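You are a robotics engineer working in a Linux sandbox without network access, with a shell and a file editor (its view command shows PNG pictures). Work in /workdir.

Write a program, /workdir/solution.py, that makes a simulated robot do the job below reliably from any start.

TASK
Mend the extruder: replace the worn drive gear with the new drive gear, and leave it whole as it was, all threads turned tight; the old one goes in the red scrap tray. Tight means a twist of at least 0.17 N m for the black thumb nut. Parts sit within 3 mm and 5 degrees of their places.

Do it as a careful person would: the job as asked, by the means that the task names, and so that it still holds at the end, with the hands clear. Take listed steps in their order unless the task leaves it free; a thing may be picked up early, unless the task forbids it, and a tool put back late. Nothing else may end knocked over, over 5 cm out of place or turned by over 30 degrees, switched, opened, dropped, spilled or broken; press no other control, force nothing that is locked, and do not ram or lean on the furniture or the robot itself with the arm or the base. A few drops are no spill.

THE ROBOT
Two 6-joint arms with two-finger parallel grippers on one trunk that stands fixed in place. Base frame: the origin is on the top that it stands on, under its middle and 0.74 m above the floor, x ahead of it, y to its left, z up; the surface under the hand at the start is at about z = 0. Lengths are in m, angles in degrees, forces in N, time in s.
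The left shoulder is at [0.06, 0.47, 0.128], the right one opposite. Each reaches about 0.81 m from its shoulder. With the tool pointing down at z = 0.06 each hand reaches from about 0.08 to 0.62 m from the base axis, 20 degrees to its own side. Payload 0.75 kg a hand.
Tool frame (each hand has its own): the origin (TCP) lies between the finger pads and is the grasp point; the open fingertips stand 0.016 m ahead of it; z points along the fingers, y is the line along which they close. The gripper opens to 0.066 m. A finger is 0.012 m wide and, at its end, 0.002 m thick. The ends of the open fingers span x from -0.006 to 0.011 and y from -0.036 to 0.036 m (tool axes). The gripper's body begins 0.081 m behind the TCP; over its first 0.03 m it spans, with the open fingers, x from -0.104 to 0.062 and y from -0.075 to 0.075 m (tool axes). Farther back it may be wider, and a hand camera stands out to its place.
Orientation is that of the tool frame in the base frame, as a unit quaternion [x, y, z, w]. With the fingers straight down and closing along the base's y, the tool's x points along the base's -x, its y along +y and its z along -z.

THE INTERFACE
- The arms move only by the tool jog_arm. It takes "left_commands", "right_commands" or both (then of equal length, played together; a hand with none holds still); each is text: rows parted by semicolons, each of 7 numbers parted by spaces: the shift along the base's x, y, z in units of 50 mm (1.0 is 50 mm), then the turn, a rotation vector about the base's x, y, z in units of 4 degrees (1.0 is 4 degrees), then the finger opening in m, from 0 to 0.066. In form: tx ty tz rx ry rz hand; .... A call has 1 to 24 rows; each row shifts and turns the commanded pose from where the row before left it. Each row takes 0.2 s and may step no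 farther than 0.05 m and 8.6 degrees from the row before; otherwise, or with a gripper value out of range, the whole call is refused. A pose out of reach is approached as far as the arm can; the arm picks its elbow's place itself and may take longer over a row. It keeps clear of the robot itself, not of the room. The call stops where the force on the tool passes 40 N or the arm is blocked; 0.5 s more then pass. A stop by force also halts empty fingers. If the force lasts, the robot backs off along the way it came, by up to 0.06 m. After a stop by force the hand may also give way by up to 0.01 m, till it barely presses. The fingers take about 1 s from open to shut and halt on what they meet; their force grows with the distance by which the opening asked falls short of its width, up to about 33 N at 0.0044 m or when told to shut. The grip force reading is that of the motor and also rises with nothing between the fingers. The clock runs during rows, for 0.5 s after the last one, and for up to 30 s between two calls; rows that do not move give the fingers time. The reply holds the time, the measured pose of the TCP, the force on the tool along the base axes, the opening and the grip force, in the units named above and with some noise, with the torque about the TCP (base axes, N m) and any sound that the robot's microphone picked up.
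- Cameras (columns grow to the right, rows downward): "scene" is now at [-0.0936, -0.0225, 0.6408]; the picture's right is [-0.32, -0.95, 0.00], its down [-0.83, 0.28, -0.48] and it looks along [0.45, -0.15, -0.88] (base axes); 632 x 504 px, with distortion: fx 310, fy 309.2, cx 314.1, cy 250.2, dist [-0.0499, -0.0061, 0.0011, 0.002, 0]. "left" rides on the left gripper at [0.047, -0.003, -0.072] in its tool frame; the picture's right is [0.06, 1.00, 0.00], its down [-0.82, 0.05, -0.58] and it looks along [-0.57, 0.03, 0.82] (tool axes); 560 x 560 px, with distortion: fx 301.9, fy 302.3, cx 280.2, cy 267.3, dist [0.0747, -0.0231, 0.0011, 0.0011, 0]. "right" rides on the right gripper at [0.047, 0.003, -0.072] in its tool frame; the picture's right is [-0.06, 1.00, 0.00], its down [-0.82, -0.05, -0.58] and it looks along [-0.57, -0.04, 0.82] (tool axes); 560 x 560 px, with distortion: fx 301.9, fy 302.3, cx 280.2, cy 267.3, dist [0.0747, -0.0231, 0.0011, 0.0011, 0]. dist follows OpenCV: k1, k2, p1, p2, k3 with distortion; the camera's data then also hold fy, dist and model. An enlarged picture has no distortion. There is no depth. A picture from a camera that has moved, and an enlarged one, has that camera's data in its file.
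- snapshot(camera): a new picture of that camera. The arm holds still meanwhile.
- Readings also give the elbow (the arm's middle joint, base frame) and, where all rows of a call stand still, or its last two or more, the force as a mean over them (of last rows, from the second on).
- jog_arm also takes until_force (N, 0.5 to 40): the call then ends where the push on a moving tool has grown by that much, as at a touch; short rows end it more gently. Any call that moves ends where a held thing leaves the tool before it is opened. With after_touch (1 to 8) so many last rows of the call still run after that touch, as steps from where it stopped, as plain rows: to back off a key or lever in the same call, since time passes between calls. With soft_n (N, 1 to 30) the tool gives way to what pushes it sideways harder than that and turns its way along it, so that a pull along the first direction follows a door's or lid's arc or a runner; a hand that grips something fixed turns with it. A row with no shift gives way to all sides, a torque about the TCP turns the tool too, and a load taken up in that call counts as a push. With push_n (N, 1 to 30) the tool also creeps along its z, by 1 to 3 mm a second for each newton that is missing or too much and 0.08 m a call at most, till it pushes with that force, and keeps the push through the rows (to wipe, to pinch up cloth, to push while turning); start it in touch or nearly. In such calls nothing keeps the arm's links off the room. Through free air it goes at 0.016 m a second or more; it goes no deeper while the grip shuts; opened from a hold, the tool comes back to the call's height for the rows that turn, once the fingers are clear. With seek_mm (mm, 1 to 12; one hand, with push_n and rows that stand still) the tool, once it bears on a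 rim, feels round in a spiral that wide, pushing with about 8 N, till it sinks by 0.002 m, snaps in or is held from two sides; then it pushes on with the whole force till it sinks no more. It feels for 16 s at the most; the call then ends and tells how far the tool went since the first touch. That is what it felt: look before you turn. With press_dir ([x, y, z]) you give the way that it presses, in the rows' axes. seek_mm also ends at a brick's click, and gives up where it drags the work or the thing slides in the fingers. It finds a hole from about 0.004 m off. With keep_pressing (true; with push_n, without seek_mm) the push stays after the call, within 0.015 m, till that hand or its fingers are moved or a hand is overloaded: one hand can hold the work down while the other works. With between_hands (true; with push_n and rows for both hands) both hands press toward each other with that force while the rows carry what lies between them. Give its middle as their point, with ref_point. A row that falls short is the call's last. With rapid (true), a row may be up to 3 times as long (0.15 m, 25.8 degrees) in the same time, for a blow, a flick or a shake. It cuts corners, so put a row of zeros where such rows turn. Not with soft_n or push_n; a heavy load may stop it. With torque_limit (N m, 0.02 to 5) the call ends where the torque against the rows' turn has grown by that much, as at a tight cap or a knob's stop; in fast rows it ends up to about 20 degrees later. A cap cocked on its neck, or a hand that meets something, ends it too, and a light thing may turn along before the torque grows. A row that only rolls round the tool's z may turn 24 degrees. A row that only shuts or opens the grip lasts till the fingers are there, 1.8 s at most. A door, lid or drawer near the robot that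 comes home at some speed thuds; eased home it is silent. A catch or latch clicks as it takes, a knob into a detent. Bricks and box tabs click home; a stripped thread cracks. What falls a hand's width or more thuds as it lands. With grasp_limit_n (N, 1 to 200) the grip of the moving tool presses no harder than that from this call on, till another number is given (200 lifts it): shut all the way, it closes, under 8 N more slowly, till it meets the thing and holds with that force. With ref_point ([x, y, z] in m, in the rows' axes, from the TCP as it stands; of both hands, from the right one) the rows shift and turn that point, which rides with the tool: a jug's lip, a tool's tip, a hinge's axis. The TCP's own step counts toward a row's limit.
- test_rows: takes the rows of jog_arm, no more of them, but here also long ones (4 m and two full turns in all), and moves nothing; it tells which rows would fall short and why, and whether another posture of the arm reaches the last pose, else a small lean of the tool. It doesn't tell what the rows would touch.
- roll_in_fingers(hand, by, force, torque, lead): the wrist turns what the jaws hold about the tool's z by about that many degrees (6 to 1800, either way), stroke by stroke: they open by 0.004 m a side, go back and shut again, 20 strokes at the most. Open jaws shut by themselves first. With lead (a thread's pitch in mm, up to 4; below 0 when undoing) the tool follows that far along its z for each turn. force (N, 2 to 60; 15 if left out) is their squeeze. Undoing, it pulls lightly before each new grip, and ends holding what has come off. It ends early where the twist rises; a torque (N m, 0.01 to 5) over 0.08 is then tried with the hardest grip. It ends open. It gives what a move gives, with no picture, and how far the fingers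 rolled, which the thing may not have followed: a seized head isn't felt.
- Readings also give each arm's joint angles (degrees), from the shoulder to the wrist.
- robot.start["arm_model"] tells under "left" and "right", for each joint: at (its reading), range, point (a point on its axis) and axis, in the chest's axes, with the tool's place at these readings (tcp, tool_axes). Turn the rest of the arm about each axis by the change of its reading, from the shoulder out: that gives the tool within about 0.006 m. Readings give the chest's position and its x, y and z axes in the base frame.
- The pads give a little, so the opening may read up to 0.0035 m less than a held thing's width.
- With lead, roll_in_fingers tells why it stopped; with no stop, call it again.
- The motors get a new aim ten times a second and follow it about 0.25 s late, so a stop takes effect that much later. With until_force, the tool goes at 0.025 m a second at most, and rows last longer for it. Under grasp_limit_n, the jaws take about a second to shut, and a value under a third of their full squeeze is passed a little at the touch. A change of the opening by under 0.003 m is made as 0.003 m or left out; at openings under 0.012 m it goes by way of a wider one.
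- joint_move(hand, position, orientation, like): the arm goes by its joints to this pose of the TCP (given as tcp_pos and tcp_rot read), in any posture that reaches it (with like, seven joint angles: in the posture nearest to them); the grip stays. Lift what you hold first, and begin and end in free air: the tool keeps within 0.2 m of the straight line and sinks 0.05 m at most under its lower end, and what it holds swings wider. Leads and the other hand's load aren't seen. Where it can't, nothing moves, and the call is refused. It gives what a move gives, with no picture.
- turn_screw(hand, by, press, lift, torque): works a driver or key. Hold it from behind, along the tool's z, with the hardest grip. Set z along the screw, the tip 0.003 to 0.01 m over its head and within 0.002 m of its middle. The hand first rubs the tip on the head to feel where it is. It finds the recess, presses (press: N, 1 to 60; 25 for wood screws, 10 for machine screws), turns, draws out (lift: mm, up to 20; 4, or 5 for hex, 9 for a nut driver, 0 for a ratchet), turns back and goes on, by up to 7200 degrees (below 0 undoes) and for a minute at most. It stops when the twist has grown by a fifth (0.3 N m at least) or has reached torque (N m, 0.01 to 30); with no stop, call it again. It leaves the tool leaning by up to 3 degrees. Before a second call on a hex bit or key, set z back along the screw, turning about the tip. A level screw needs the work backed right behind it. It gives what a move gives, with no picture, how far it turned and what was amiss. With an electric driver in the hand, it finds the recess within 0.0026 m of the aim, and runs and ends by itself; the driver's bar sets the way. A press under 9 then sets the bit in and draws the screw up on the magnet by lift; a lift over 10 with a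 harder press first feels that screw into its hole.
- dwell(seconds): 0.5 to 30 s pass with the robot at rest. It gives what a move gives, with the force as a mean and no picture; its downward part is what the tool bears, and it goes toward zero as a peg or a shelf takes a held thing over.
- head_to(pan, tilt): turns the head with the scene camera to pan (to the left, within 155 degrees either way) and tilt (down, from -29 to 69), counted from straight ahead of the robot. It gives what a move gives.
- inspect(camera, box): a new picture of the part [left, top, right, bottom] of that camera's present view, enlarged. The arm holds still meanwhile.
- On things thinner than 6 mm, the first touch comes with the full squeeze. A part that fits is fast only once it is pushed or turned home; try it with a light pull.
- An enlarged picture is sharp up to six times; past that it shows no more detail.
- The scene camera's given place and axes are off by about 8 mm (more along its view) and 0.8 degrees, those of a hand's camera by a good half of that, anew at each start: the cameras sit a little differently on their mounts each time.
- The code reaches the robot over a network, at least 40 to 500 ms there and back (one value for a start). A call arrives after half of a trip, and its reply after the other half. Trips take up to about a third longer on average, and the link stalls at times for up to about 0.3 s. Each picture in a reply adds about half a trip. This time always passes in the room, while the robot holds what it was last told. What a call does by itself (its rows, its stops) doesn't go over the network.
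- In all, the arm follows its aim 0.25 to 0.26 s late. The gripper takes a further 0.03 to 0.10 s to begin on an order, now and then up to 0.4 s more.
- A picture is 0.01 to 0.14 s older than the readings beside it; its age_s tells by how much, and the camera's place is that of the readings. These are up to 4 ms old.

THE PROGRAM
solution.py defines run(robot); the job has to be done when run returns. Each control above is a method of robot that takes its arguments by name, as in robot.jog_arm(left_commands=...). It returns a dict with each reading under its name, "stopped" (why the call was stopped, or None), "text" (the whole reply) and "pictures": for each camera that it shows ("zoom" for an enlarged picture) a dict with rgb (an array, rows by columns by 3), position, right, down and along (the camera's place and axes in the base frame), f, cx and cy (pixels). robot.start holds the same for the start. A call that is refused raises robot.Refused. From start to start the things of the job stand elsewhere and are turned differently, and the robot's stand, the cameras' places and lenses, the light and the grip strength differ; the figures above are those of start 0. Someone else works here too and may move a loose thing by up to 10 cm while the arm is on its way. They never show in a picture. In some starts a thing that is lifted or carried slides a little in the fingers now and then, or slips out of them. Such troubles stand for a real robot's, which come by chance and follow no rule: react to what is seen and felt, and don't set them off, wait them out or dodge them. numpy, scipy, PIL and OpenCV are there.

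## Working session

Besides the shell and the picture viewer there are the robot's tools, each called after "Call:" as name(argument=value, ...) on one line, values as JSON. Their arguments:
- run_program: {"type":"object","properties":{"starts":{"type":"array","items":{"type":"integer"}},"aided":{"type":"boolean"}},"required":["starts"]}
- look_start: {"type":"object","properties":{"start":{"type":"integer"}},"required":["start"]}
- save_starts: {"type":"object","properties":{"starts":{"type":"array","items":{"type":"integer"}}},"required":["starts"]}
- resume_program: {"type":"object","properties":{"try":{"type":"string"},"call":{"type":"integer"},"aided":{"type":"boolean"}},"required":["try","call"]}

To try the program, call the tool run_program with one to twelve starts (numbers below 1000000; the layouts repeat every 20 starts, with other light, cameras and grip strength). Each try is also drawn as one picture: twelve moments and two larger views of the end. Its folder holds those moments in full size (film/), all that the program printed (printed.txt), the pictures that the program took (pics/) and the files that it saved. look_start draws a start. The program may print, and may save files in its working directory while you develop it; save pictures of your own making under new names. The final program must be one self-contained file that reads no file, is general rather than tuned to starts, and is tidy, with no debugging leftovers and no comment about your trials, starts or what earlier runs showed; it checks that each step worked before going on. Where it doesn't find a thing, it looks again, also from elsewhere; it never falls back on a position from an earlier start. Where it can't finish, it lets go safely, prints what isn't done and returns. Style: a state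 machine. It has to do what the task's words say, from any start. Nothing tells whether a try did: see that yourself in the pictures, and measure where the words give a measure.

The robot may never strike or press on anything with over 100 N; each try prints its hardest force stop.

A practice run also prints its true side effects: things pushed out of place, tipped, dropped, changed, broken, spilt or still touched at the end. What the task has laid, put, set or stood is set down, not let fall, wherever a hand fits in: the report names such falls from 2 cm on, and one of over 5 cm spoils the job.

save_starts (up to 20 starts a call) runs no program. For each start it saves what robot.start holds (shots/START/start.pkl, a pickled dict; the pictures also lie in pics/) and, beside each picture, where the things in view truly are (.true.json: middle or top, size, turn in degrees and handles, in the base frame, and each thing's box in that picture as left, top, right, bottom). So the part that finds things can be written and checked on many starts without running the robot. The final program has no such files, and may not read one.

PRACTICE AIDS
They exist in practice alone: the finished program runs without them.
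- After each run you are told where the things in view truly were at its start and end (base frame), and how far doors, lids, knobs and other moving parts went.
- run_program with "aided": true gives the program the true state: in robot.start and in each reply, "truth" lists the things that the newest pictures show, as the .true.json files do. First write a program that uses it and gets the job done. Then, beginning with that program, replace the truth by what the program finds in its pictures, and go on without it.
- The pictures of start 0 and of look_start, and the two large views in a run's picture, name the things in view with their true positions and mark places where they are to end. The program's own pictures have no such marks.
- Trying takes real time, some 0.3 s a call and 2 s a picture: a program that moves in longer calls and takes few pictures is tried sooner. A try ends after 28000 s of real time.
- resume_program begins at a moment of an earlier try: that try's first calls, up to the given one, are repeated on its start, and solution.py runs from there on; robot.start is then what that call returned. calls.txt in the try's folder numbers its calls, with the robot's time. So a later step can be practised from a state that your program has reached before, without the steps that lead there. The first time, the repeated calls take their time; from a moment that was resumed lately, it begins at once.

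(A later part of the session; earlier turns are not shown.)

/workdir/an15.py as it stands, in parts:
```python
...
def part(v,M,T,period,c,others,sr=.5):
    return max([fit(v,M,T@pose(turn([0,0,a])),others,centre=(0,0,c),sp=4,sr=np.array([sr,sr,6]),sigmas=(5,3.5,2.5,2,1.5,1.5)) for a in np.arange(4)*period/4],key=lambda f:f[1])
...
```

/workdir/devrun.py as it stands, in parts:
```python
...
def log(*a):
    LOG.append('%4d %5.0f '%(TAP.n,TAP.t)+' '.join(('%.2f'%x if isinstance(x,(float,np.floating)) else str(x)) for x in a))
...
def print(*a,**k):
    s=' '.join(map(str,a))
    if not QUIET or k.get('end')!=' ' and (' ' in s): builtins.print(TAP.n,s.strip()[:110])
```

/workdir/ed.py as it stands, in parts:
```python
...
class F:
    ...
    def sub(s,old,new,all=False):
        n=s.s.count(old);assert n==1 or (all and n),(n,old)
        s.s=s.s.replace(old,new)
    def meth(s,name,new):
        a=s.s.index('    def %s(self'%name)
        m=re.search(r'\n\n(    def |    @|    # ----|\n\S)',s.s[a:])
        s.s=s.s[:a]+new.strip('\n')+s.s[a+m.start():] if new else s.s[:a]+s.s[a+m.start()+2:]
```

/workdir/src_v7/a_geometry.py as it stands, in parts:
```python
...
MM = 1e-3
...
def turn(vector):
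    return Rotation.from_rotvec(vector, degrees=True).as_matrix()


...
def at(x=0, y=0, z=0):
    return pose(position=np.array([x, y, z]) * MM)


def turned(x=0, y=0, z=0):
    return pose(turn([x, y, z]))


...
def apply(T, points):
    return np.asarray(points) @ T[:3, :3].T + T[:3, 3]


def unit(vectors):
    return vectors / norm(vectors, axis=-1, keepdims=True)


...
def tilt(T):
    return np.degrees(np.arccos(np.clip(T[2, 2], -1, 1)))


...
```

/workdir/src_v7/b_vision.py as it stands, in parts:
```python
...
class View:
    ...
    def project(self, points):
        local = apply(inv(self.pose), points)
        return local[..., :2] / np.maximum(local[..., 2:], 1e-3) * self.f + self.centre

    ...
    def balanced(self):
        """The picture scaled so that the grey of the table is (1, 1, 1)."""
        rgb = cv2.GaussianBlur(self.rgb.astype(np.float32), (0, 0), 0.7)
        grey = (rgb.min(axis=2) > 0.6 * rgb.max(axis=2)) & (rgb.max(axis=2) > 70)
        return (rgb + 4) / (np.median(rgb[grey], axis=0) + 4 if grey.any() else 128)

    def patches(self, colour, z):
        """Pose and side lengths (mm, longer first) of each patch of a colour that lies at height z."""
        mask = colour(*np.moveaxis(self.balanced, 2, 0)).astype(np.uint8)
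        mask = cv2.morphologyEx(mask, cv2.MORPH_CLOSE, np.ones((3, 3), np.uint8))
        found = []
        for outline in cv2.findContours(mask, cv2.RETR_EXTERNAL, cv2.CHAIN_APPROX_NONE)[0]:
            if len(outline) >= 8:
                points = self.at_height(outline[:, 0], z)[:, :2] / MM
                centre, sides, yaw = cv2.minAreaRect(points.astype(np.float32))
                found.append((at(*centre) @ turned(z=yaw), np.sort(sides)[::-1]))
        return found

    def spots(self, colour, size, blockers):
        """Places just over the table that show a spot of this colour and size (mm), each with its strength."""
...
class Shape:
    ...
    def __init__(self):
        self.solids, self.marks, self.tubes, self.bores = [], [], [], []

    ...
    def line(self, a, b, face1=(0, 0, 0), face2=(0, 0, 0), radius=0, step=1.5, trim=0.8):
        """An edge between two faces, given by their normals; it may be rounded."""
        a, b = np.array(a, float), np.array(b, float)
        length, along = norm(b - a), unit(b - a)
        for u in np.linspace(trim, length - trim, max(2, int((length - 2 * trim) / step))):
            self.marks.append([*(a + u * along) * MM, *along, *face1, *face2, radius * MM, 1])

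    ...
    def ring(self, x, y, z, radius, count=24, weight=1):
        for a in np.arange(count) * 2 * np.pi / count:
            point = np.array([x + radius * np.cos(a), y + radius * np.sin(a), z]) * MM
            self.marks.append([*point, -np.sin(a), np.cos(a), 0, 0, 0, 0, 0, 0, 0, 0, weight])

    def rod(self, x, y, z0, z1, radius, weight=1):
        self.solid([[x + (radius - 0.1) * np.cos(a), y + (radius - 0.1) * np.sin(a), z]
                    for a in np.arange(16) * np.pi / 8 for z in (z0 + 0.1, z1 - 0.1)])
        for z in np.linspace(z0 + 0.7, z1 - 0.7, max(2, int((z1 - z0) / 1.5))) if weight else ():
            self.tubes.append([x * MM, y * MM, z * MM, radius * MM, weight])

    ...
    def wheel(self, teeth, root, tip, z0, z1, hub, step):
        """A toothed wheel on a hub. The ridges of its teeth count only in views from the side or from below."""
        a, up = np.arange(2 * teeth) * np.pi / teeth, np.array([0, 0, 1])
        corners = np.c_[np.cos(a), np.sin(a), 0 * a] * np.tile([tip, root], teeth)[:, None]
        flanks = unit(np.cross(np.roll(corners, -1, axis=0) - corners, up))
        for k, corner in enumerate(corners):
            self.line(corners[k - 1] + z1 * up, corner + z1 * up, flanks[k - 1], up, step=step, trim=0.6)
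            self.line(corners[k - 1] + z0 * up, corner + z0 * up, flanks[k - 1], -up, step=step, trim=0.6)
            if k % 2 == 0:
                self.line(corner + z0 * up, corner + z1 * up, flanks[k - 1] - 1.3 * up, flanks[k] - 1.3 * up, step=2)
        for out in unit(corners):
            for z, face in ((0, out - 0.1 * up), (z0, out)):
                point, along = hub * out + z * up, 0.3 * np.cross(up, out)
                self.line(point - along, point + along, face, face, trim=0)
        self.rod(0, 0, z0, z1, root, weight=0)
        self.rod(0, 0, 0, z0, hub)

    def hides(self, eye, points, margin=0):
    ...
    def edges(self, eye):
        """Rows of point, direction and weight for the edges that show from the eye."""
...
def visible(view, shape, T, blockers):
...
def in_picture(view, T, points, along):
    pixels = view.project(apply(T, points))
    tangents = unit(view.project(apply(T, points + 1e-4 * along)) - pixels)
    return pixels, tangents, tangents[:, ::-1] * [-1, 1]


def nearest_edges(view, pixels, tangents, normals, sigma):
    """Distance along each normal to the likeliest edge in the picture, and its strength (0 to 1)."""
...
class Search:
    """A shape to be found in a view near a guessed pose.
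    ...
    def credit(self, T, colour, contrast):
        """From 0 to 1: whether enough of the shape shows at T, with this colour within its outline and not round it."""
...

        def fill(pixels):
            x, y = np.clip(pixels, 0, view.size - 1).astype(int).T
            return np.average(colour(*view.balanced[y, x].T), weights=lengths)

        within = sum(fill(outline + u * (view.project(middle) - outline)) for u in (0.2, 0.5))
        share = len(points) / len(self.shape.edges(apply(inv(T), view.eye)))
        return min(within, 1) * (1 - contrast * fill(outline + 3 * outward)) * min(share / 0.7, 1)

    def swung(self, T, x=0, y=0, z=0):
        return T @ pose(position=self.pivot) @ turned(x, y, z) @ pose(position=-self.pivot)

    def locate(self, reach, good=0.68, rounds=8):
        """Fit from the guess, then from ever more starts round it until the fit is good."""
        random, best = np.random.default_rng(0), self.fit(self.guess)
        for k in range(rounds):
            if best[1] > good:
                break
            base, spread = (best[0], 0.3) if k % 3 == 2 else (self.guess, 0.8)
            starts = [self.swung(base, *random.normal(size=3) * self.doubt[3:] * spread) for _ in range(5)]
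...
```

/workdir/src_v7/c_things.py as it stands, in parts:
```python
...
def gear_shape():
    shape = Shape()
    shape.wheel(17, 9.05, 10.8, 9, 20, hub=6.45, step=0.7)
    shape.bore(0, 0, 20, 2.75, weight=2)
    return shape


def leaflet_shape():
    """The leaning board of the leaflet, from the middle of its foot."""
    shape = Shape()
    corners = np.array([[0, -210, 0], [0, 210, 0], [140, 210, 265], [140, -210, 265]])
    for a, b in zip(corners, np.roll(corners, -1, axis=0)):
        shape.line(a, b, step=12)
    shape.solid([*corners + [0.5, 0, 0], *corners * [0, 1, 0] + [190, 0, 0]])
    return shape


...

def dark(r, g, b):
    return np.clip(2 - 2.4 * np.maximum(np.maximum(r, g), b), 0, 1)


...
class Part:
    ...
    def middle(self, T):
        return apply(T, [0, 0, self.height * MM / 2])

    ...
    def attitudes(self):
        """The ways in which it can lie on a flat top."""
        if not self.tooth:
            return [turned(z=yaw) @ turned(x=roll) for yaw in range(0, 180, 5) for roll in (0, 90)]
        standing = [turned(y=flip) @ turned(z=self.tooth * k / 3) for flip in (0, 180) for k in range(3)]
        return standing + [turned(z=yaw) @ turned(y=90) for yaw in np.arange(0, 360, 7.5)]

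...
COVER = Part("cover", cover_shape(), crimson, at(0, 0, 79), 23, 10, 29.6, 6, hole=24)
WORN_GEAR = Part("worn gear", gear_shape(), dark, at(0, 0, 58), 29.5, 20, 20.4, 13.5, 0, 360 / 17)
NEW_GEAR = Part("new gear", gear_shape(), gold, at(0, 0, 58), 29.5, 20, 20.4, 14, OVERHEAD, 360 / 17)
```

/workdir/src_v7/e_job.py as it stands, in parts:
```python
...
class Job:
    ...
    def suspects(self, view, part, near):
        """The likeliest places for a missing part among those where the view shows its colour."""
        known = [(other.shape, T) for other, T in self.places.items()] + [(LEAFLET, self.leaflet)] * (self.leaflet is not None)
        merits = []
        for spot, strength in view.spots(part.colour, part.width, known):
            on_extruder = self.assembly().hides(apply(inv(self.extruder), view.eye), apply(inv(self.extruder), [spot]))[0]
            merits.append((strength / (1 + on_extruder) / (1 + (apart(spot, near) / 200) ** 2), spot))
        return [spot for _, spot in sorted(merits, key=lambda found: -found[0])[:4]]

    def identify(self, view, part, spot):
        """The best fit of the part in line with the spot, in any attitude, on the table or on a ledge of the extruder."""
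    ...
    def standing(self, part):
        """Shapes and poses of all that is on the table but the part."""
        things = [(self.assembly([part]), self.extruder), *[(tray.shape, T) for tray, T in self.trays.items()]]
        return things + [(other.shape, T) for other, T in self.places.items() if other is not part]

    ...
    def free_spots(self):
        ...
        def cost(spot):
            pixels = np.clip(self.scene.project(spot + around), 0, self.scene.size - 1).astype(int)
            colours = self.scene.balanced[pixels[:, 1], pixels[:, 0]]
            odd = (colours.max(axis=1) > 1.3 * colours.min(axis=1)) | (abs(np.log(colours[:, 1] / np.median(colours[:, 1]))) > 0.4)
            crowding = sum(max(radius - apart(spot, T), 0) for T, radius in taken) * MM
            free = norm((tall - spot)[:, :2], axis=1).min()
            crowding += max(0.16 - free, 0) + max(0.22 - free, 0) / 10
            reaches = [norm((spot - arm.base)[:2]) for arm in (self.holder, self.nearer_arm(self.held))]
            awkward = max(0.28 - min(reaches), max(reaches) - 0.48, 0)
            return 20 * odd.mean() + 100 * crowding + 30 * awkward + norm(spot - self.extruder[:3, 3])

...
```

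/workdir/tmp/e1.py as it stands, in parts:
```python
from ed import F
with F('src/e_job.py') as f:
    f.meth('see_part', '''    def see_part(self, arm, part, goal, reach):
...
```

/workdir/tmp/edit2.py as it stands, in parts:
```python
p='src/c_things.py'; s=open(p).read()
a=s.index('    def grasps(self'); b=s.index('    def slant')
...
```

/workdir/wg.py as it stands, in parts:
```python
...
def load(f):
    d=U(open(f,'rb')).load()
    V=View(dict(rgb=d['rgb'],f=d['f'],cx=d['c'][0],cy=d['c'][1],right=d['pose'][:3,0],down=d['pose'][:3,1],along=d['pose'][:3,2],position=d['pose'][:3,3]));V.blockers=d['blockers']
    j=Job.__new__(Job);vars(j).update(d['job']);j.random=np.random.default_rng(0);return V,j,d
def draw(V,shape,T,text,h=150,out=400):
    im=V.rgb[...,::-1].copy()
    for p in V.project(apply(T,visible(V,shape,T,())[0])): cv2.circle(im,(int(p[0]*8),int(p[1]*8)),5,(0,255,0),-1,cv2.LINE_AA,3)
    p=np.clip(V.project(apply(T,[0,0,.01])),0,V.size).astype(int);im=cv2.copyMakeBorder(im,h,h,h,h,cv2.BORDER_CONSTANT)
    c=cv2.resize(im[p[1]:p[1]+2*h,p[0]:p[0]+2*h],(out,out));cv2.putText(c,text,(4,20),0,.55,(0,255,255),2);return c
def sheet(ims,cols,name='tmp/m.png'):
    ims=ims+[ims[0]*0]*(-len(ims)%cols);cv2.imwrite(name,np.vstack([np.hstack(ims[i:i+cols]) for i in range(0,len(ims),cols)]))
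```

```bash
cd /workdir && cat > tmp/e2.py <<'EOF'
from ed import F
with F('src/b_vision.py') as f:
    f.meth('spots', '''    def spots(self, colours, size, blockers):
        """Places just over the table that show a spot of these colours and this size (mm), each with its strength."""
        grid = np.moveaxis(np.mgrid[-100:550:3, -500:500:3, 10:11], 0, -1)[:, :, 0] * MM
        pixels = self.project(grid).astype(np.float32)
        plan = cv2.remap(self.balanced.astype(np.float32), pixels, None, cv2.INTER_LINEAR, borderMode=cv2.BORDER_REPLICATE)
        light = np.minimum(median_filter(plan.max(axis=2), 19), 1)        # below one in shadows
        shows, strength = ((pixels >= 0) & (pixels < self.size)).all(axis=2), 0
        for blocker, B in [*self.blockers, *blockers]:
            shows[shows] = ~blocker.hides(apply(inv(B), self.eye), apply(inv(B), grid[shows]), 3 * MM)
        for colour in colours:
            like = colour(*np.moveaxis(plan, 2, 0) / light) * shows
            inner, outer, seen = (cv2.GaussianBlur(1.0 * x, (0, 0), size / k) for x, k in ((like, 12), (like, 4), (shows, 4)))
            strength += np.maximum(inner - 1.3 * outer / (seen + 1e-3), 0)
        peaks = (strength >= cv2.dilate(strength, np.ones((11, 11)))) & (strength > 0.1)
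        return list(zip(grid[peaks], strength[peaks]))
''')
    f.sub('''self.solids, self.marks, self.tubes, self.bores = [], [], [], []''','''self.solids, self.marks, self.tubes, self.bores, self.coats = [], [], [], [], []''')
    f.sub('''        for out in unit(corners):
            for z, face in ((0, out - 0.1 * up), (z0, out)):
                point, along = hub * out + z * up, 0.3 * np.cross(up, out)
                self.line(point - along, point + along, face, face, trim=0)
        self.rod(0, 0, z0, z1, root, weight=0)
        self.rod(0, 0, 0, z0, hub)
''','''        self.girdle(0, hub, 2 * teeth, dip=0.1)
        self.girdle(z0, hub, 2 * teeth)
        self.rod(0, 0, z0, z1, root, weight=0)
        self.rod(0, 0, 0, z0, hub)

    def girdle(self, z, radius, count, dip=0):
        """A line round a cylinder, which shows on its near side."""
        for out, along, up in turn(np.outer(np.arange(count), [0, 0, -360 / count])):
            point, face = radius * out + z * up, out - dip * up
            self.line(point - 0.3 * along, point + 0.3 * along, face, face, trim=0)

    def coat(self, z, radius, facing, painted):
        """A circle of points on a surface, painted or bare, that faces up (1), outwards (0) or down (-1)."""
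        for out, _, up in turn(np.outer(np.arange(24), [0, 0, 15])):
            self.coats.append([*(radius * out + z * up) * MM, *(facing * up if facing else out), painted])
''')
    f.sub('''        def fill(pixels):
            x, y = np.clip(pixels, 0, view.size - 1).astype(int).T
            return np.average(colour(*view.balanced[y, x].T), weights=lengths)

        within = sum(fill(outline + u * (view.project(middle) - outline)) for u in (0.2, 0.5))
        share = len(points) / len(self.shape.edges(apply(inv(T), view.eye)))
        return min(within, 1) * (1 - contrast * fill(outline + 3 * outward)) * min(share / 0.7, 1)
''','''        def fill(pixels):
            return np.average(colour(*view.colours(pixels)), weights=lengths)

        share = min(len(points) / len(self.shape.edges(apply(inv(T), view.eye))) / 0.7, 1)
        if self.shape.coats:
            return share * self.paintwork(T, colour)
        within = sum(fill(outline + u * (view.project(middle) - outline)) for u in (0.2, 0.5))
        return share * min(within, 1) * (1 - contrast * fill(outline + 3 * outward))

    def paintwork(self, T, colour):
        """From 0 to 1: whether the colour shows where the shape is painted and not where it is bare."""
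        coats, eye = np.array(self.shape.coats), apply(inv(T), self.view.eye)
        points, painted = coats[:, :3], coats[:, 6]
        weights = np.maximum((unit(eye - points) * coats[:, 3:6]).sum(axis=1), 0) * ~self.shape.hides(eye, points)
        like = colour(*self.view.colours(self.view.project(apply(T, points))))
        on_paint, off_paint = ((like @ w + 0.15) / (w.sum() + 0.3) for w in (weights * painted, weights * (1 - painted)))
        return np.clip(1.6 * (on_paint - off_paint), 0, 1)
''')
    f.sub('''    def patches(self''','''    def colours(self, pixels):
        x, y = np.clip(pixels, 0, self.size - 1).astype(int).T
        return self.balanced[y, x].T

    def patches(self''')
with F('src/c_things.py') as f:
    f.sub('''def leaflet_shape''','''def worn_gear_shape():
    """The worn gear has a painted band round its hub and a painted ring on its top."""
    shape = gear_shape()
    for z, radius in ((3, 4.75), (6.2, 8.25)):
        shape.girdle(z, 6.45, 17)
        shape.ring(0, 0, 20, radius, 32)
    for coat in ((4.6, 6.5, 0, 1), (20, 6.5, 1, 1), (1.4, 6.5, 0, 0), (14.5, 10, 0, 0), (20, 3.7, 1, 0), (0, 4.6, -1, 0)):
        shape.coat(*coat)
    return shape


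def leaflet_shape''')
    f.sub('''def dark(r''','''def grey(r, g, b):
    return np.maximum(r, b) < 1.35 * g


def dark(r''')
    f.sub('''Part("worn gear", gear_shape(), dark,''','''Part("worn gear", worn_gear_shape(), red,''')
    f.sub('''        return standing + [turned(z=yaw) @ turned(y=90) for yaw in np.arange(0, 360, 7.5)]''',
          '''        return standing + [turned(z=yaw) @ turned(y=slope) for yaw in np.arange(0, 360, 7.5) for slope in (66, 90)]''')
with F('src/e_job.py') as f:
    f.sub('''        merits = []
        for spot, strength in view.spots(part.colour, part.width, known):''','''        merits = []
        for spot, strength in view.spots([part.colour, grey, dark] if part is WORN_GEAR else [part.colour], part.width, known):''')
    f.sub('''            pixels = np.clip(self.scene.project(spot + around), 0, self.scene.size - 1).astype(int)
            colours = self.scene.balanced[pixels[:, 1], pixels[:, 0]]
            odd = (colours.max(axis=1) > 1.3 * colours.min(axis=1)) | (abs(np.log(colours[:, 1] / np.median(colours[:, 1]))) > 0.4)
''','''            colours = self.scene.colours(self.scene.project(spot + around))
            odd = (colours.max(axis=0) > 1.3 * colours.min(axis=0)) | (abs(np.log(colours[1] / np.median(colours[1]))) > 0.4)
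''')
EOF
python3 tmp/e2.py && cat > tmp/g3.py <<'EOF'
from wg import *
from multiprocessing import Pool
pos,neg=pickle.load(open('tmp/wids.pkl','rb'))
rs=np.random.default_rng(1)
P=[r for r in pos if '94' not in r[0][:17]]+[r for r in pos if '94' in r[0][:17]][:22];N=[neg[i] for i in rs.choice(len(neg),50,replace=False)]
N+=[r for r in neg if 'start97' in r[0] and int(r[0][-8:-4]) in (228,230,234,263,275)]
def one(r):
    V,j,d=load(r[0]);t=time.time();T,sc=j.identify(V,d['part'],d['spot'])
    if T is None: return r,0,0,None,0,None,0
    s=Search(V,d['part'].shape,T,d['part'].middle(at()),(4,4,4,6,6,8),j.standing(d['part']))
    return r,sc,j.credit(s,d['part'],T),d['part'].middle(T)*1e3-np.array(r[3][0])*1e3,tilt(T),draw(V,d['part'].shape,T,'%s %.2f'%(r[0][14:-4],sc),170,300),time.time()-t
with Pool(2) as p:
    a=p.map(one,P)
    for r,sc,cr,dd,ti,im,t in a: print(r[0][14:],'%.2f cr %.2f'%(sc,cr),dd,round(ti),r[3][2],'%.1fs'%t)
    sheet([x[5] for x in sorted(a,key=lambda x:x[1]) if x[5] is not None][:20],5)
    b=p.map(one,N);print('neg',np.sort([x[1] for x in b])[::-1][:15])
    sheet([x[5] for x in sorted(b,key=lambda x:-x[1])][:10],5,'tmp/m2.png')
EOF
time python3 tmp/g3.py
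```

```text
95/id_0176.pkl 0.65 cr 1.00 [-7.45 -2.04  0.42] 70 66 10.1s
95/id_0188.pkl 0.58 cr 1.00 [-8.   -2.81  1.31] 67 66 10.4s
95/id_0196.pkl 0.70 cr 1.00 [-8.71 -3.36  7.22] 68 66 3.6s
95/id_0209.pkl 0.57 cr 1.00 [-8.13 -2.99  1.4 ] 67 66 10.9s
95/id_0221.pkl 0.74 cr 1.00 [-7.91 -3.45  3.38] 65 66 3.6s
95/id_0245.pkl 0.15 cr 0.42 [-4.23 -2.03 -0.65] 64 66 3.4s
95/id_0251.pkl 0.61 cr 1.00 [-7.04 -2.77  3.17] 57 66 10.0s
95/id_0261.pkl 0.44 cr 0.85 [-10.76  -3.17   7.45] 74 66 9.7s
95/id_0280.pkl 0.01 cr 0.05 [157.28  37.9   -4.77] 177 66 3.4s
95/id_0320.pkl 0.01 cr 0.04 [183.12  52.4  -10.15] 172 66 3.4s
95/id_0327.pkl 0.04 cr 0.25 [213.3   44.11  13.86] 95 66 3.7s
95/id_0340.pkl 0.01 cr 0.02 [251.18  56.76   1.64] 83 66 3.7s
95/id_0385.pkl 0.58 cr 1.00 [-7.31 -2.25  2.2 ] 67 66 10.5s
95/id_0404.pkl 0.01 cr 0.02 [257.46  58.59  -1.96] 84 66 3.6s
95/id_0430.pkl 0.01 cr 0.07 [256.47  63.57  -6.93] 171 66 3.7s
95/id_0451.pkl 0.01 cr 0.06 [254.89  61.42   3.74] 171 66 3.8s
95/id_0460.pkl 0.56 cr 1.00 [-8.25 -3.48  1.6 ] 67 66 10.5s
95/id_0471.pkl 0.01 cr 0.02 [279.23  46.89   0.62] 69 66 4.0s
95/id_0483.pkl 0.01 cr 0.01 [166.27 136.18  -2.54] 74 66 3.8s
97/id_0208.pkl 0.55 cr 1.00 [ 3.96  5.   -1.44] 177 180 10.5s
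97/id_0213.pkl 0.55 cr 1.00 [2.72 6.64 0.82] 178 180 9.9s
97/id_0255.pkl 0.55 cr 1.00 [3.91 5.78 0.37] 177 180 10.1s
97/id_0262.pkl 0.65 cr 1.00 [ 0.02 -3.7  -1.49] 177 180 9.9s
97/id_0277.pkl 0.00 cr 0.01 [-152.04  -78.99  104.88] 90 180 6.3s
97/id_0291.pkl 0.53 cr 1.00 [3.36 5.11 0.45] 178 180 10.1s
97/id_0311.pkl 0.66 cr 1.00 [-2.58 -2.98 -1.67] 178 180 9.4s
97/id_0314.pkl 0.51 cr 1.00 [2.26 5.11 2.32] 177 180 8.5s
97/id_0323.pkl 0.51 cr 1.00 [ 2.16  4.88 -2.13] 179 180 11.2s
97/id_0328.pkl 0.54 cr 1.00 [2.6  6.05 1.34] 178 180 10.7s
97/id_0331.pkl 0.10 cr 0.59 [14.59  6.2  -2.59] 61 180 3.6s
97/id_0354.pkl 0.61 cr 1.00 [-2.58 -3.31 -2.01] 178 180 9.8s
97/id_0357.pkl 0.52 cr 1.00 [2.3  5.01 2.39] 177 180 10.6s
97/id_0360.pkl 0.48 cr 1.00 [1.89 5.35 2.6 ] 177 180 10.8s
97/id_0371.pkl 0.49 cr 1.00 [0.97 5.05 2.64] 179 180 12.8s
97/id_0377.pkl 0.55 cr 1.00 [ 3.44  6.88 -0.58] 177 180 11.0s
94/id_0201.pkl 0.49 cr 1.00 [ 0.25 -2.2  -3.01] 96 90 10.9s
94/id_0206.pkl 0.65 cr 1.00 [0.35 2.35 1.52] 89 90 10.7s
94/id_0208.pkl 0.52 cr 1.00 [ 1.31 -0.97  3.11] 90 90 9.2s
94/id_0218.pkl 0.47 cr 1.00 [-0.27  0.87  3.46] 90 90 10.7s
94/id_0224.pkl 0.66 cr 1.00 [-0.39  3.82 -5.08] 90 90 8.9s
94/id_0228.pkl 0.47 cr 1.00 [ 1.24 -0.75  2.92] 90 90 9.9s
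94/id_0238.pkl 0.48 cr 1.00 [-0.47  1.1   4.32] 90 90 10.2s
94/id_0250.pkl 0.66 cr 1.00 [-1.6   1.85 -3.84] 90 90 9.1s
94/id_0254.pkl 0.49 cr 1.00 [ 1.24 -0.65  3.82] 90 90 8.7s
94/id_0264.pkl 0.49 cr 1.00 [-0.08  0.62  3.64] 90 90 11.5s
94/id_0270.pkl 0.68 cr 1.00 [-1.23  1.53 -2.8 ] 89 90 5.2s
94/id_0274.pkl 0.48 cr 1.00 [ 1.23 -0.51  3.38] 90 90 8.9s
94/id_0284.pkl 0.49 cr 1.00 [-0.07  0.62  4.59] 90 90 11.0s
94/id_0296.pkl 0.67 cr 1.00 [-0.64  1.9  -2.5 ] 89 90 4.1s
94/id_0300.pkl 0.49 cr 1.00 [ 1.19 -0.41  4.06] 90 90 8.5s
94/id_0310.pkl 0.47 cr 1.00 [-0.19  1.08  4.  ] 90 90 7.6s
94/id_0332.pkl 0.50 cr 1.00 [-1.19  1.36  3.79] 90 90 7.7s
94/id_0336.pkl 0.62 cr 1.00 [0.42 1.63 1.01] 90 90 9.6s
94/id_0349.pkl 0.67 cr 1.00 [ 0.4   3.46 -4.45] 90 90 4.7s
94/id_0353.pkl 0.51 cr 1.00 [ 1.03 -0.57  3.16] 90 90 8.9s
94/id_0363.pkl 0.51 cr 1.00 [-0.16  1.28  4.05] 90 90 8.0s
94/id_0369.pkl 0.67 cr 1.00 [ 0.14  2.96 -4.11] 90 90 5.2s
neg [0.61 0.6  0.59 0.59 0.59 0.59 0.57 0.57 0.55 0.55 0.54 0.53 0.52 0.48 0.35]
real	7m34.471s
user	13m59.934s
sys	0m1.381s
```

View /workdir/tmp/m2.png

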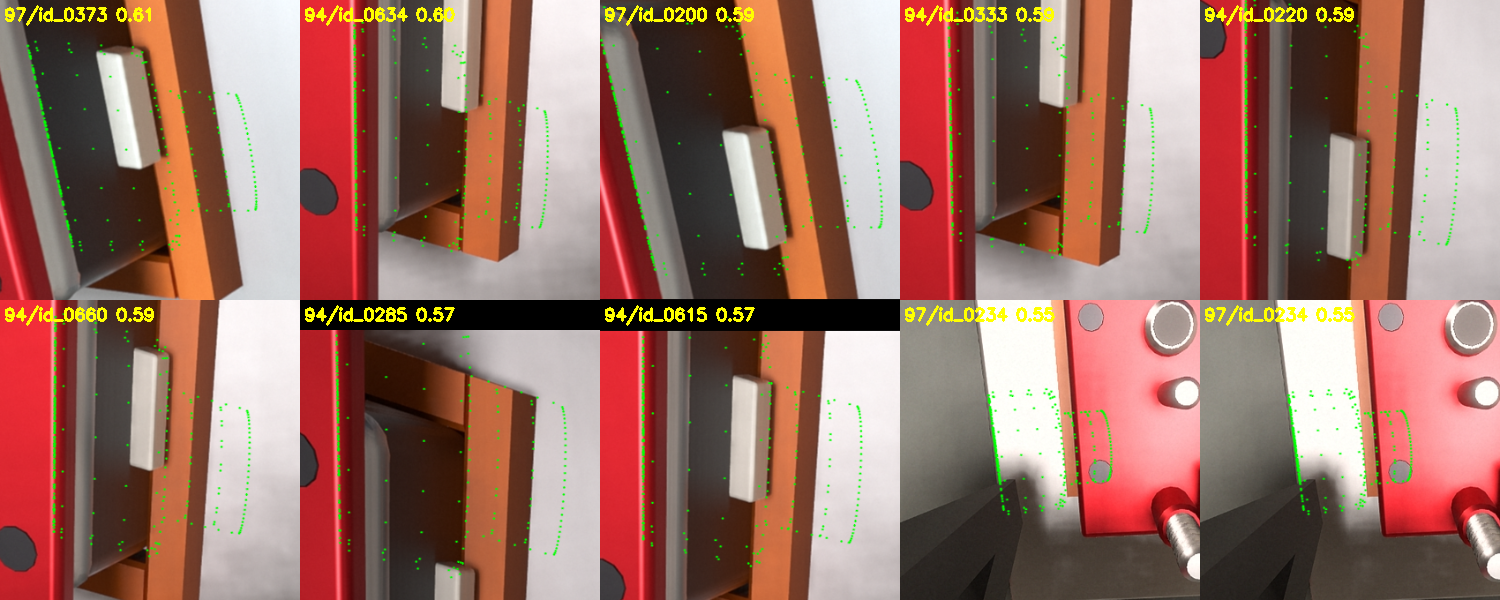

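View /workdir/tmp/m.png

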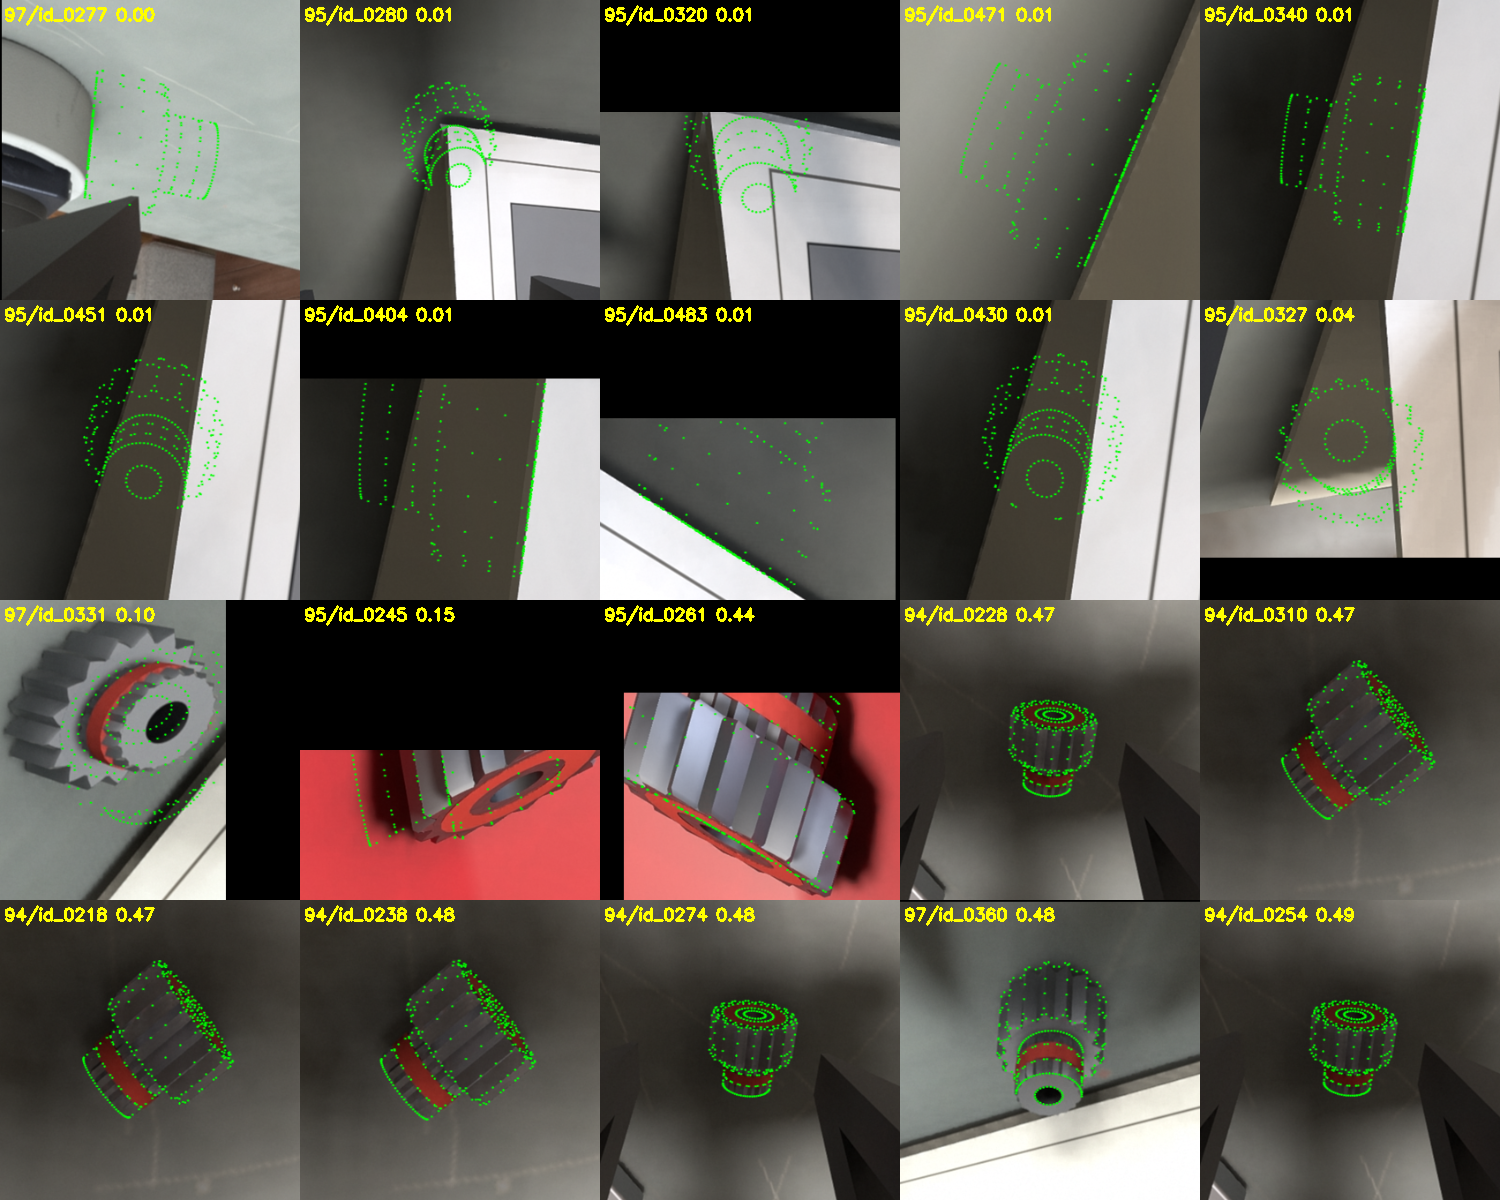

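```bash
cd /workdir && cat > tmp/e3.py <<'EOF'
from ed import F
with F('src/b_vision.py') as f:
    f.sub('''        on_paint, off_paint = ((like @ w + 0.15) / (w.sum() + 0.3) for w in (weights * painted, weights * (1 - painted)))
        return np.clip(1.6 * (on_paint - off_paint), 0, 1)
''','''        paint, bare = weights * painted, weights * (1 - painted)
        return np.clip(1.6 * (like @ paint + 0.15) / (paint.sum() + 0.3) - 2.5 * like @ bare / (bare.sum() + 0.3), 0, 1)
''')
with F('src/c_things.py') as f:
    f.sub('worn_gear_shape(), red, at(0, 0, 58), 29.5, 20, 20.4, 13.5, 0, 360 / 17)','worn_gear_shape(), crimson, at(0, 0, 58), 29.5, 20, 20.4, 13.5, 0, 360 / 17, good=0.6)')
    f.sub('(20, 3.7, 1, 0), (0, 4.6, -1, 0))','(20, 3.7, 1, 0), (7.7, 6.5, 0, 0))')
EOF
python3 tmp/e3.py && sed -i "s/^N+=/P=[r for r in P if not ('start95' in r[0] and int(r[0][-8:-4]) in (280,320,327,340,404,430,451,471,483))][::2]\nN+=/" tmp/g3.py && time python3 tmp/g3.py
```

```text
95/id_0176.pkl 0.65 cr 1.00 [-7.5  -1.89  0.28] 70 66 3.1s
95/id_0196.pkl 0.70 cr 1.00 [-8.71 -3.36  7.22] 68 66 3.3s
95/id_0221.pkl 0.74 cr 1.00 [-7.91 -3.45  3.38] 65 66 2.7s
95/id_0251.pkl 0.61 cr 1.00 [-7.3  -2.99  3.66] 57 66 3.2s
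95/id_0385.pkl 0.58 cr 1.00 [-7.31 -2.25  2.2 ] 67 66 8.6s
97/id_0208.pkl 0.55 cr 1.00 [ 3.96  5.   -1.44] 177 180 9.3s
97/id_0255.pkl 0.55 cr 1.00 [3.91 5.78 0.37] 177 180 6.2s
97/id_0277.pkl 0.01 cr 0.01 [-152.72  -79.21  104.86] 90 180 3.6s
97/id_0311.pkl 0.65 cr 1.00 [-2.9  -3.71 -0.99] 177 180 2.4s
97/id_0323.pkl 0.43 cr 0.88 [1.38 5.29 0.48] 179 180 9.9s
97/id_0331.pkl 0.11 cr 0.60 [14.59  6.2  -2.59] 61 180 3.1s
97/id_0357.pkl 0.52 cr 1.00 [2.3  5.01 2.39] 177 180 8.1s
97/id_0371.pkl 0.36 cr 1.00 [0.51 5.52 1.24] 173 180 6.5s
94/id_0201.pkl 0.49 cr 1.00 [ 0.25 -2.2  -3.01] 96 90 6.5s
94/id_0208.pkl 0.52 cr 1.00 [ 1.31 -0.97  3.11] 90 90 5.7s
94/id_0224.pkl 0.58 cr 0.88 [-1.    2.54 -4.11] 90 90 8.3s
94/id_0238.pkl 0.48 cr 1.00 [-0.47  1.1   4.32] 90 90 8.1s
94/id_0254.pkl 0.49 cr 1.00 [ 1.24 -0.68  3.72] 90 90 6.3s
94/id_0270.pkl 0.66 cr 1.00 [-2.72 -0.62 -0.71] 91 90 2.6s
94/id_0284.pkl 0.49 cr 1.00 [-0.07  0.62  4.59] 90 90 6.7s
94/id_0300.pkl 0.49 cr 1.00 [ 1.21 -0.26  4.49] 91 90 5.7s
94/id_0332.pkl 0.50 cr 1.00 [-1.19  1.36  3.79] 90 90 6.7s
94/id_0349.pkl 0.60 cr 1.00 [-3.71 -2.49  1.48] 91 90 2.1s
94/id_0363.pkl 0.51 cr 1.00 [-0.16  1.28  4.05] 90 90 7.0s
neg [0.57 0.54 0.53 0.44 0.44 0.29 0.2  0.19 0.19 0.14 0.11 0.09 0.08 0.08 0.06]
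real	4m52.948s
user	8m27.145s
sys	0m0.990s
```

View /workdir/tmp/m2.png

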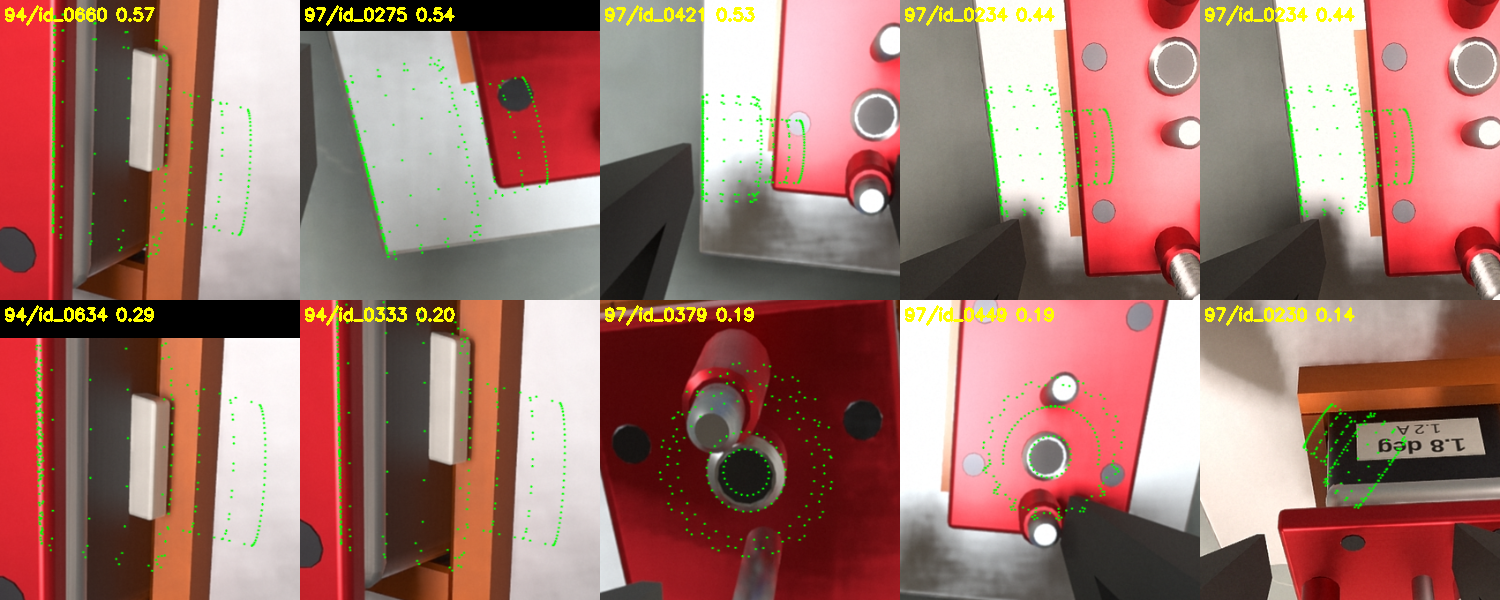

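```bash
cd /workdir && cat > tmp/e4.py <<'EOF'
from ed import F
with F('src/b_vision.py') as f:
    f.sub('''    def paintwork(self''','''    def evenness(self, T):
        """From 0 to 1: the share of the fit that is left when edges that fall on one another count but once."""
        points, along, weights = visible(self.view, self.shape, T, self.blockers)
        pixels, tangents, normals = in_picture(self.view, T, points, along)
        distance, strength = nearest_edges(self.view, pixels, tangents, normals, 1.5)
        found, near = strength * np.exp(-distance ** 2 / 2.9), 0.4 * MM * self.view.f / norm(T[:3, 3] - self.view.eye)
        crowd = (norm(pixels[:, None] - pixels, axis=2) < near).sum(axis=1)
        return min(np.average(found, weights=weights / crowd) / (np.average(found, weights=weights) + 1e-3), 1)

    def paintwork(self''')
EOF
python3 tmp/e4.py && cat > tmp/g4.py <<'EOF'
from wg import *
from multiprocessing import Pool
pos,neg=pickle.load(open('tmp/wids.pkl','rb'))
P=[r for r in pos if not ('start95' in r[0] and int(r[0][-8:-4]) in (280,320,327,340,404,430,451,471,483))][:70:3]
N=[r for r in neg if (r[0][14:16],int(r[0][-8:-4])) in (('94',660),('97',275),('97',421),('97',234),('94',634))]
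p2,n2=pickle.load(open('tmp/ids.pkl','rb'));rs=np.random.default_rng(0)
P+=[p2[i] for i in rs.choice(len(p2),30,replace=False)];N+=[n2[i] for i in rs.choice(len(n2),30,replace=False)]
def one(r):
    V,j,d=load(r[0]);T,sc=j.identify(V,d['part'],d['spot'])
    if T is None or sc<.02: return r,0,0,0
    s=Search(V,d['part'].shape,T,d['part'].middle(at()),(4,4,4,6,6,8),j.standing(d['part']))
    return r,sc,s.evenness(T),np.degrees(np.arccos(unit(V.eye-T[:3,3])@T[:3,2]))
with Pool(2) as p:
    for X in (P,N):
        print('--')
        for r,sc,ev,ang in p.map(one,X):
            if sc>.25: print(r[0][5:-4],r[1],'%.2f ev %.2f -> %.2f angle %.0f'%(sc,ev,sc*ev,ang))
EOF
time python3 tmp/g4.py
```

```text
--
063_start94/id_0201 worn gear 0.49 ev 0.76 -> 0.37 angle 85
063_start94/id_0218 worn gear 0.47 ev 1.00 -> 0.47 angle 78
063_start94/id_0238 worn gear 0.48 ev 1.00 -> 0.48 angle 78
063_start94/id_0264 worn gear 0.49 ev 1.00 -> 0.49 angle 79
063_start94/id_0284 worn gear 0.49 ev 1.00 -> 0.49 angle 78
063_start94/id_0310 worn gear 0.47 ev 1.00 -> 0.47 angle 78
063_start94/id_0349 worn gear 0.60 ev 1.00 -> 0.60 angle 136
063_start94/id_0369 worn gear 0.66 ev 1.00 -> 0.66 angle 136
063_start94/id_0395 worn gear 0.64 ev 1.00 -> 0.64 angle 110
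063_start94/id_0415 worn gear 0.55 ev 0.63 -> 0.35 angle 85
063_start94/id_0435 worn gear 0.47 ev 1.00 -> 0.47 angle 79
063_start94/id_0476 worn gear 0.60 ev 1.00 -> 0.60 angle 81
063_start94/id_0496 worn gear 0.47 ev 1.00 -> 0.47 angle 78
063_start94/id_0527 worn gear 0.67 ev 1.00 -> 0.67 angle 134
063_start94/id_0547 worn gear 0.41 ev 0.64 -> 0.26 angle 85
063_start94/id_0567 worn gear 0.46 ev 0.73 -> 0.34 angle 85
063_start94/id_0583 worn gear 0.47 ev 1.00 -> 0.47 angle 62
063_start94/id_0599 worn gear 0.61 ev 1.00 -> 0.61 angle 135
063_start94/id_0619 worn gear 0.66 ev 1.00 -> 0.66 angle 134
063_start94/id_0645 worn gear 0.66 ev 1.00 -> 0.66 angle 136
063_start94/id_0677 worn gear 0.61 ev 1.00 -> 0.61 angle 136
063_start95/id_0196 worn gear 0.70 ev 0.87 -> 0.61 angle 85
063_start95/id_0385 worn gear 0.58 ev 1.00 -> 0.58 angle 74
046_start27/id_1035 cover 0.87 ev 1.00 -> 0.87 angle 52
046_start27/id_1191 cover 0.89 ev 1.00 -> 0.89 angle 59
046_start27/id_1702 cover 0.76 ev 1.00 -> 0.76 angle 101
046_start27/id_0733 cover 0.89 ev 1.00 -> 0.89 angle 64
046_start27/id_1218 cover 0.76 ev 1.00 -> 0.76 angle 101
046_start21/id_1607 cover 0.76 ev 0.96 -> 0.72 angle 87
046_start27/id_1601 cover 0.80 ev 1.00 -> 0.80 angle 100
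046_start27/id_0540 cover 0.73 ev 1.00 -> 0.73 angle 101
046_start27/id_1446 cover 0.77 ev 1.00 -> 0.77 angle 101
046_start27/id_0328 cover 0.81 ev 1.00 -> 0.81 angle 101
046_start27/id_0971 cover 0.78 ev 1.00 -> 0.78 angle 101
046_start21/id_1461 cover 0.70 ev 0.95 -> 0.66 angle 87
046_start27/id_1584 cover 0.78 ev 1.00 -> 0.78 angle 101
045_start18/id_0246 new gear 0.57 ev 1.00 -> 0.57 angle 112
046_start27/id_1279 cover 0.88 ev 1.00 -> 0.88 angle 56
046_start27/id_0667 cover 0.78 ev 1.00 -> 0.78 angle 100
046_start21/id_0362 cover 0.70 ev 0.91 -> 0.64 angle 87
046_start27/id_0698 cover 0.77 ev 1.00 -> 0.77 angle 100
046_start27/id_1128 cover 0.86 ev 1.00 -> 0.86 angle 57
046_start21/id_1515 cover 0.84 ev 1.00 -> 0.84 angle 87
046_start21/id_0944 cover 0.69 ev 0.92 -> 0.63 angle 87
046_start27/id_0847 cover 0.79 ev 1.00 -> 0.79 angle 100
046_start21/id_0547 cover 0.77 ev 0.97 -> 0.74 angle 87
046_start27/id_0773 cover 0.53 ev 1.00 -> 0.53 angle 51
046_start27/id_0790 cover 0.76 ev 1.00 -> 0.76 angle 100
046_start27/id_1192 cover 0.86 ev 1.00 -> 0.85 angle 59
042_start12/id_0241 new gear 0.64 ev 0.99 -> 0.64 angle 110
046_start27/id_0515 cover 0.78 ev 1.00 -> 0.78 angle 101
046_start21/id_0380 cover 0.72 ev 0.96 -> 0.69 angle 87
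046_start27/id_1445 cover 0.77 ev 1.00 -> 0.77 angle 101
--
063_start94/id_0634 worn gear 0.29 ev 0.81 -> 0.24 angle 81
063_start94/id_0660 worn gear 0.57 ev 0.58 -> 0.33 angle 84
063_start97/id_0234 worn gear 0.44 ev 0.56 -> 0.25 angle 78
063_start97/id_0275 worn gear 0.54 ev 0.50 -> 0.28 angle 82
063_start97/id_0421 worn gear 0.53 ev 0.52 -> 0.27 angle 79
046_start27/id_0336 cover 0.28 ev 0.91 -> 0.26 angle 8
046_start27/id_0291 cover 0.43 ev 0.88 -> 0.38 angle 33
046_start21/id_1376 cover 0.50 ev 0.88 -> 0.44 angle 50
046_start27/id_0900 cover 0.41 ev 0.83 -> 0.34 angle 32
046_start21/id_0738 cover 0.49 ev 0.87 -> 0.42 angle 51
046_start27/id_1080 cover 0.46 ev 0.92 -> 0.42 angle 14
046_start21/id_1277 cover 0.57 ev 1.00 -> 0.57 angle 46
046_start27/id_1243 cover 0.40 ev 0.85 -> 0.34 angle 40
046_start27/id_0973 cover 0.32 ev 0.98 -> 0.32 angle 130
046_start27/id_0598 cover 0.46 ev 0.87 -> 0.40 angle 9
046_start27/id_0541 cover 0.32 ev 0.99 -> 0.32 angle 128
046_start27/id_1409 cover 0.39 ev 1.00 -> 0.39 angle 44
046_start24/id_0132 thumb nut 0.49 ev 0.83 -> 0.41 angle 86
046_start21/id_0529 cover 0.38 ev 0.90 -> 0.35 angle 7
046_start27/id_1523 cover 0.45 ev 0.85 -> 0.38 angle 4
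046_start27/id_0525 cover 0.48 ev 0.88 -> 0.42 angle 49
046_start21/id_1317 cover 0.48 ev 0.90 -> 0.44 angle 48
046_start27/id_1455 cover 0.46 ev 1.00 -> 0.46 angle 9
real	4m34.939s
user	8m52.251s
sys	0m0.953s
```

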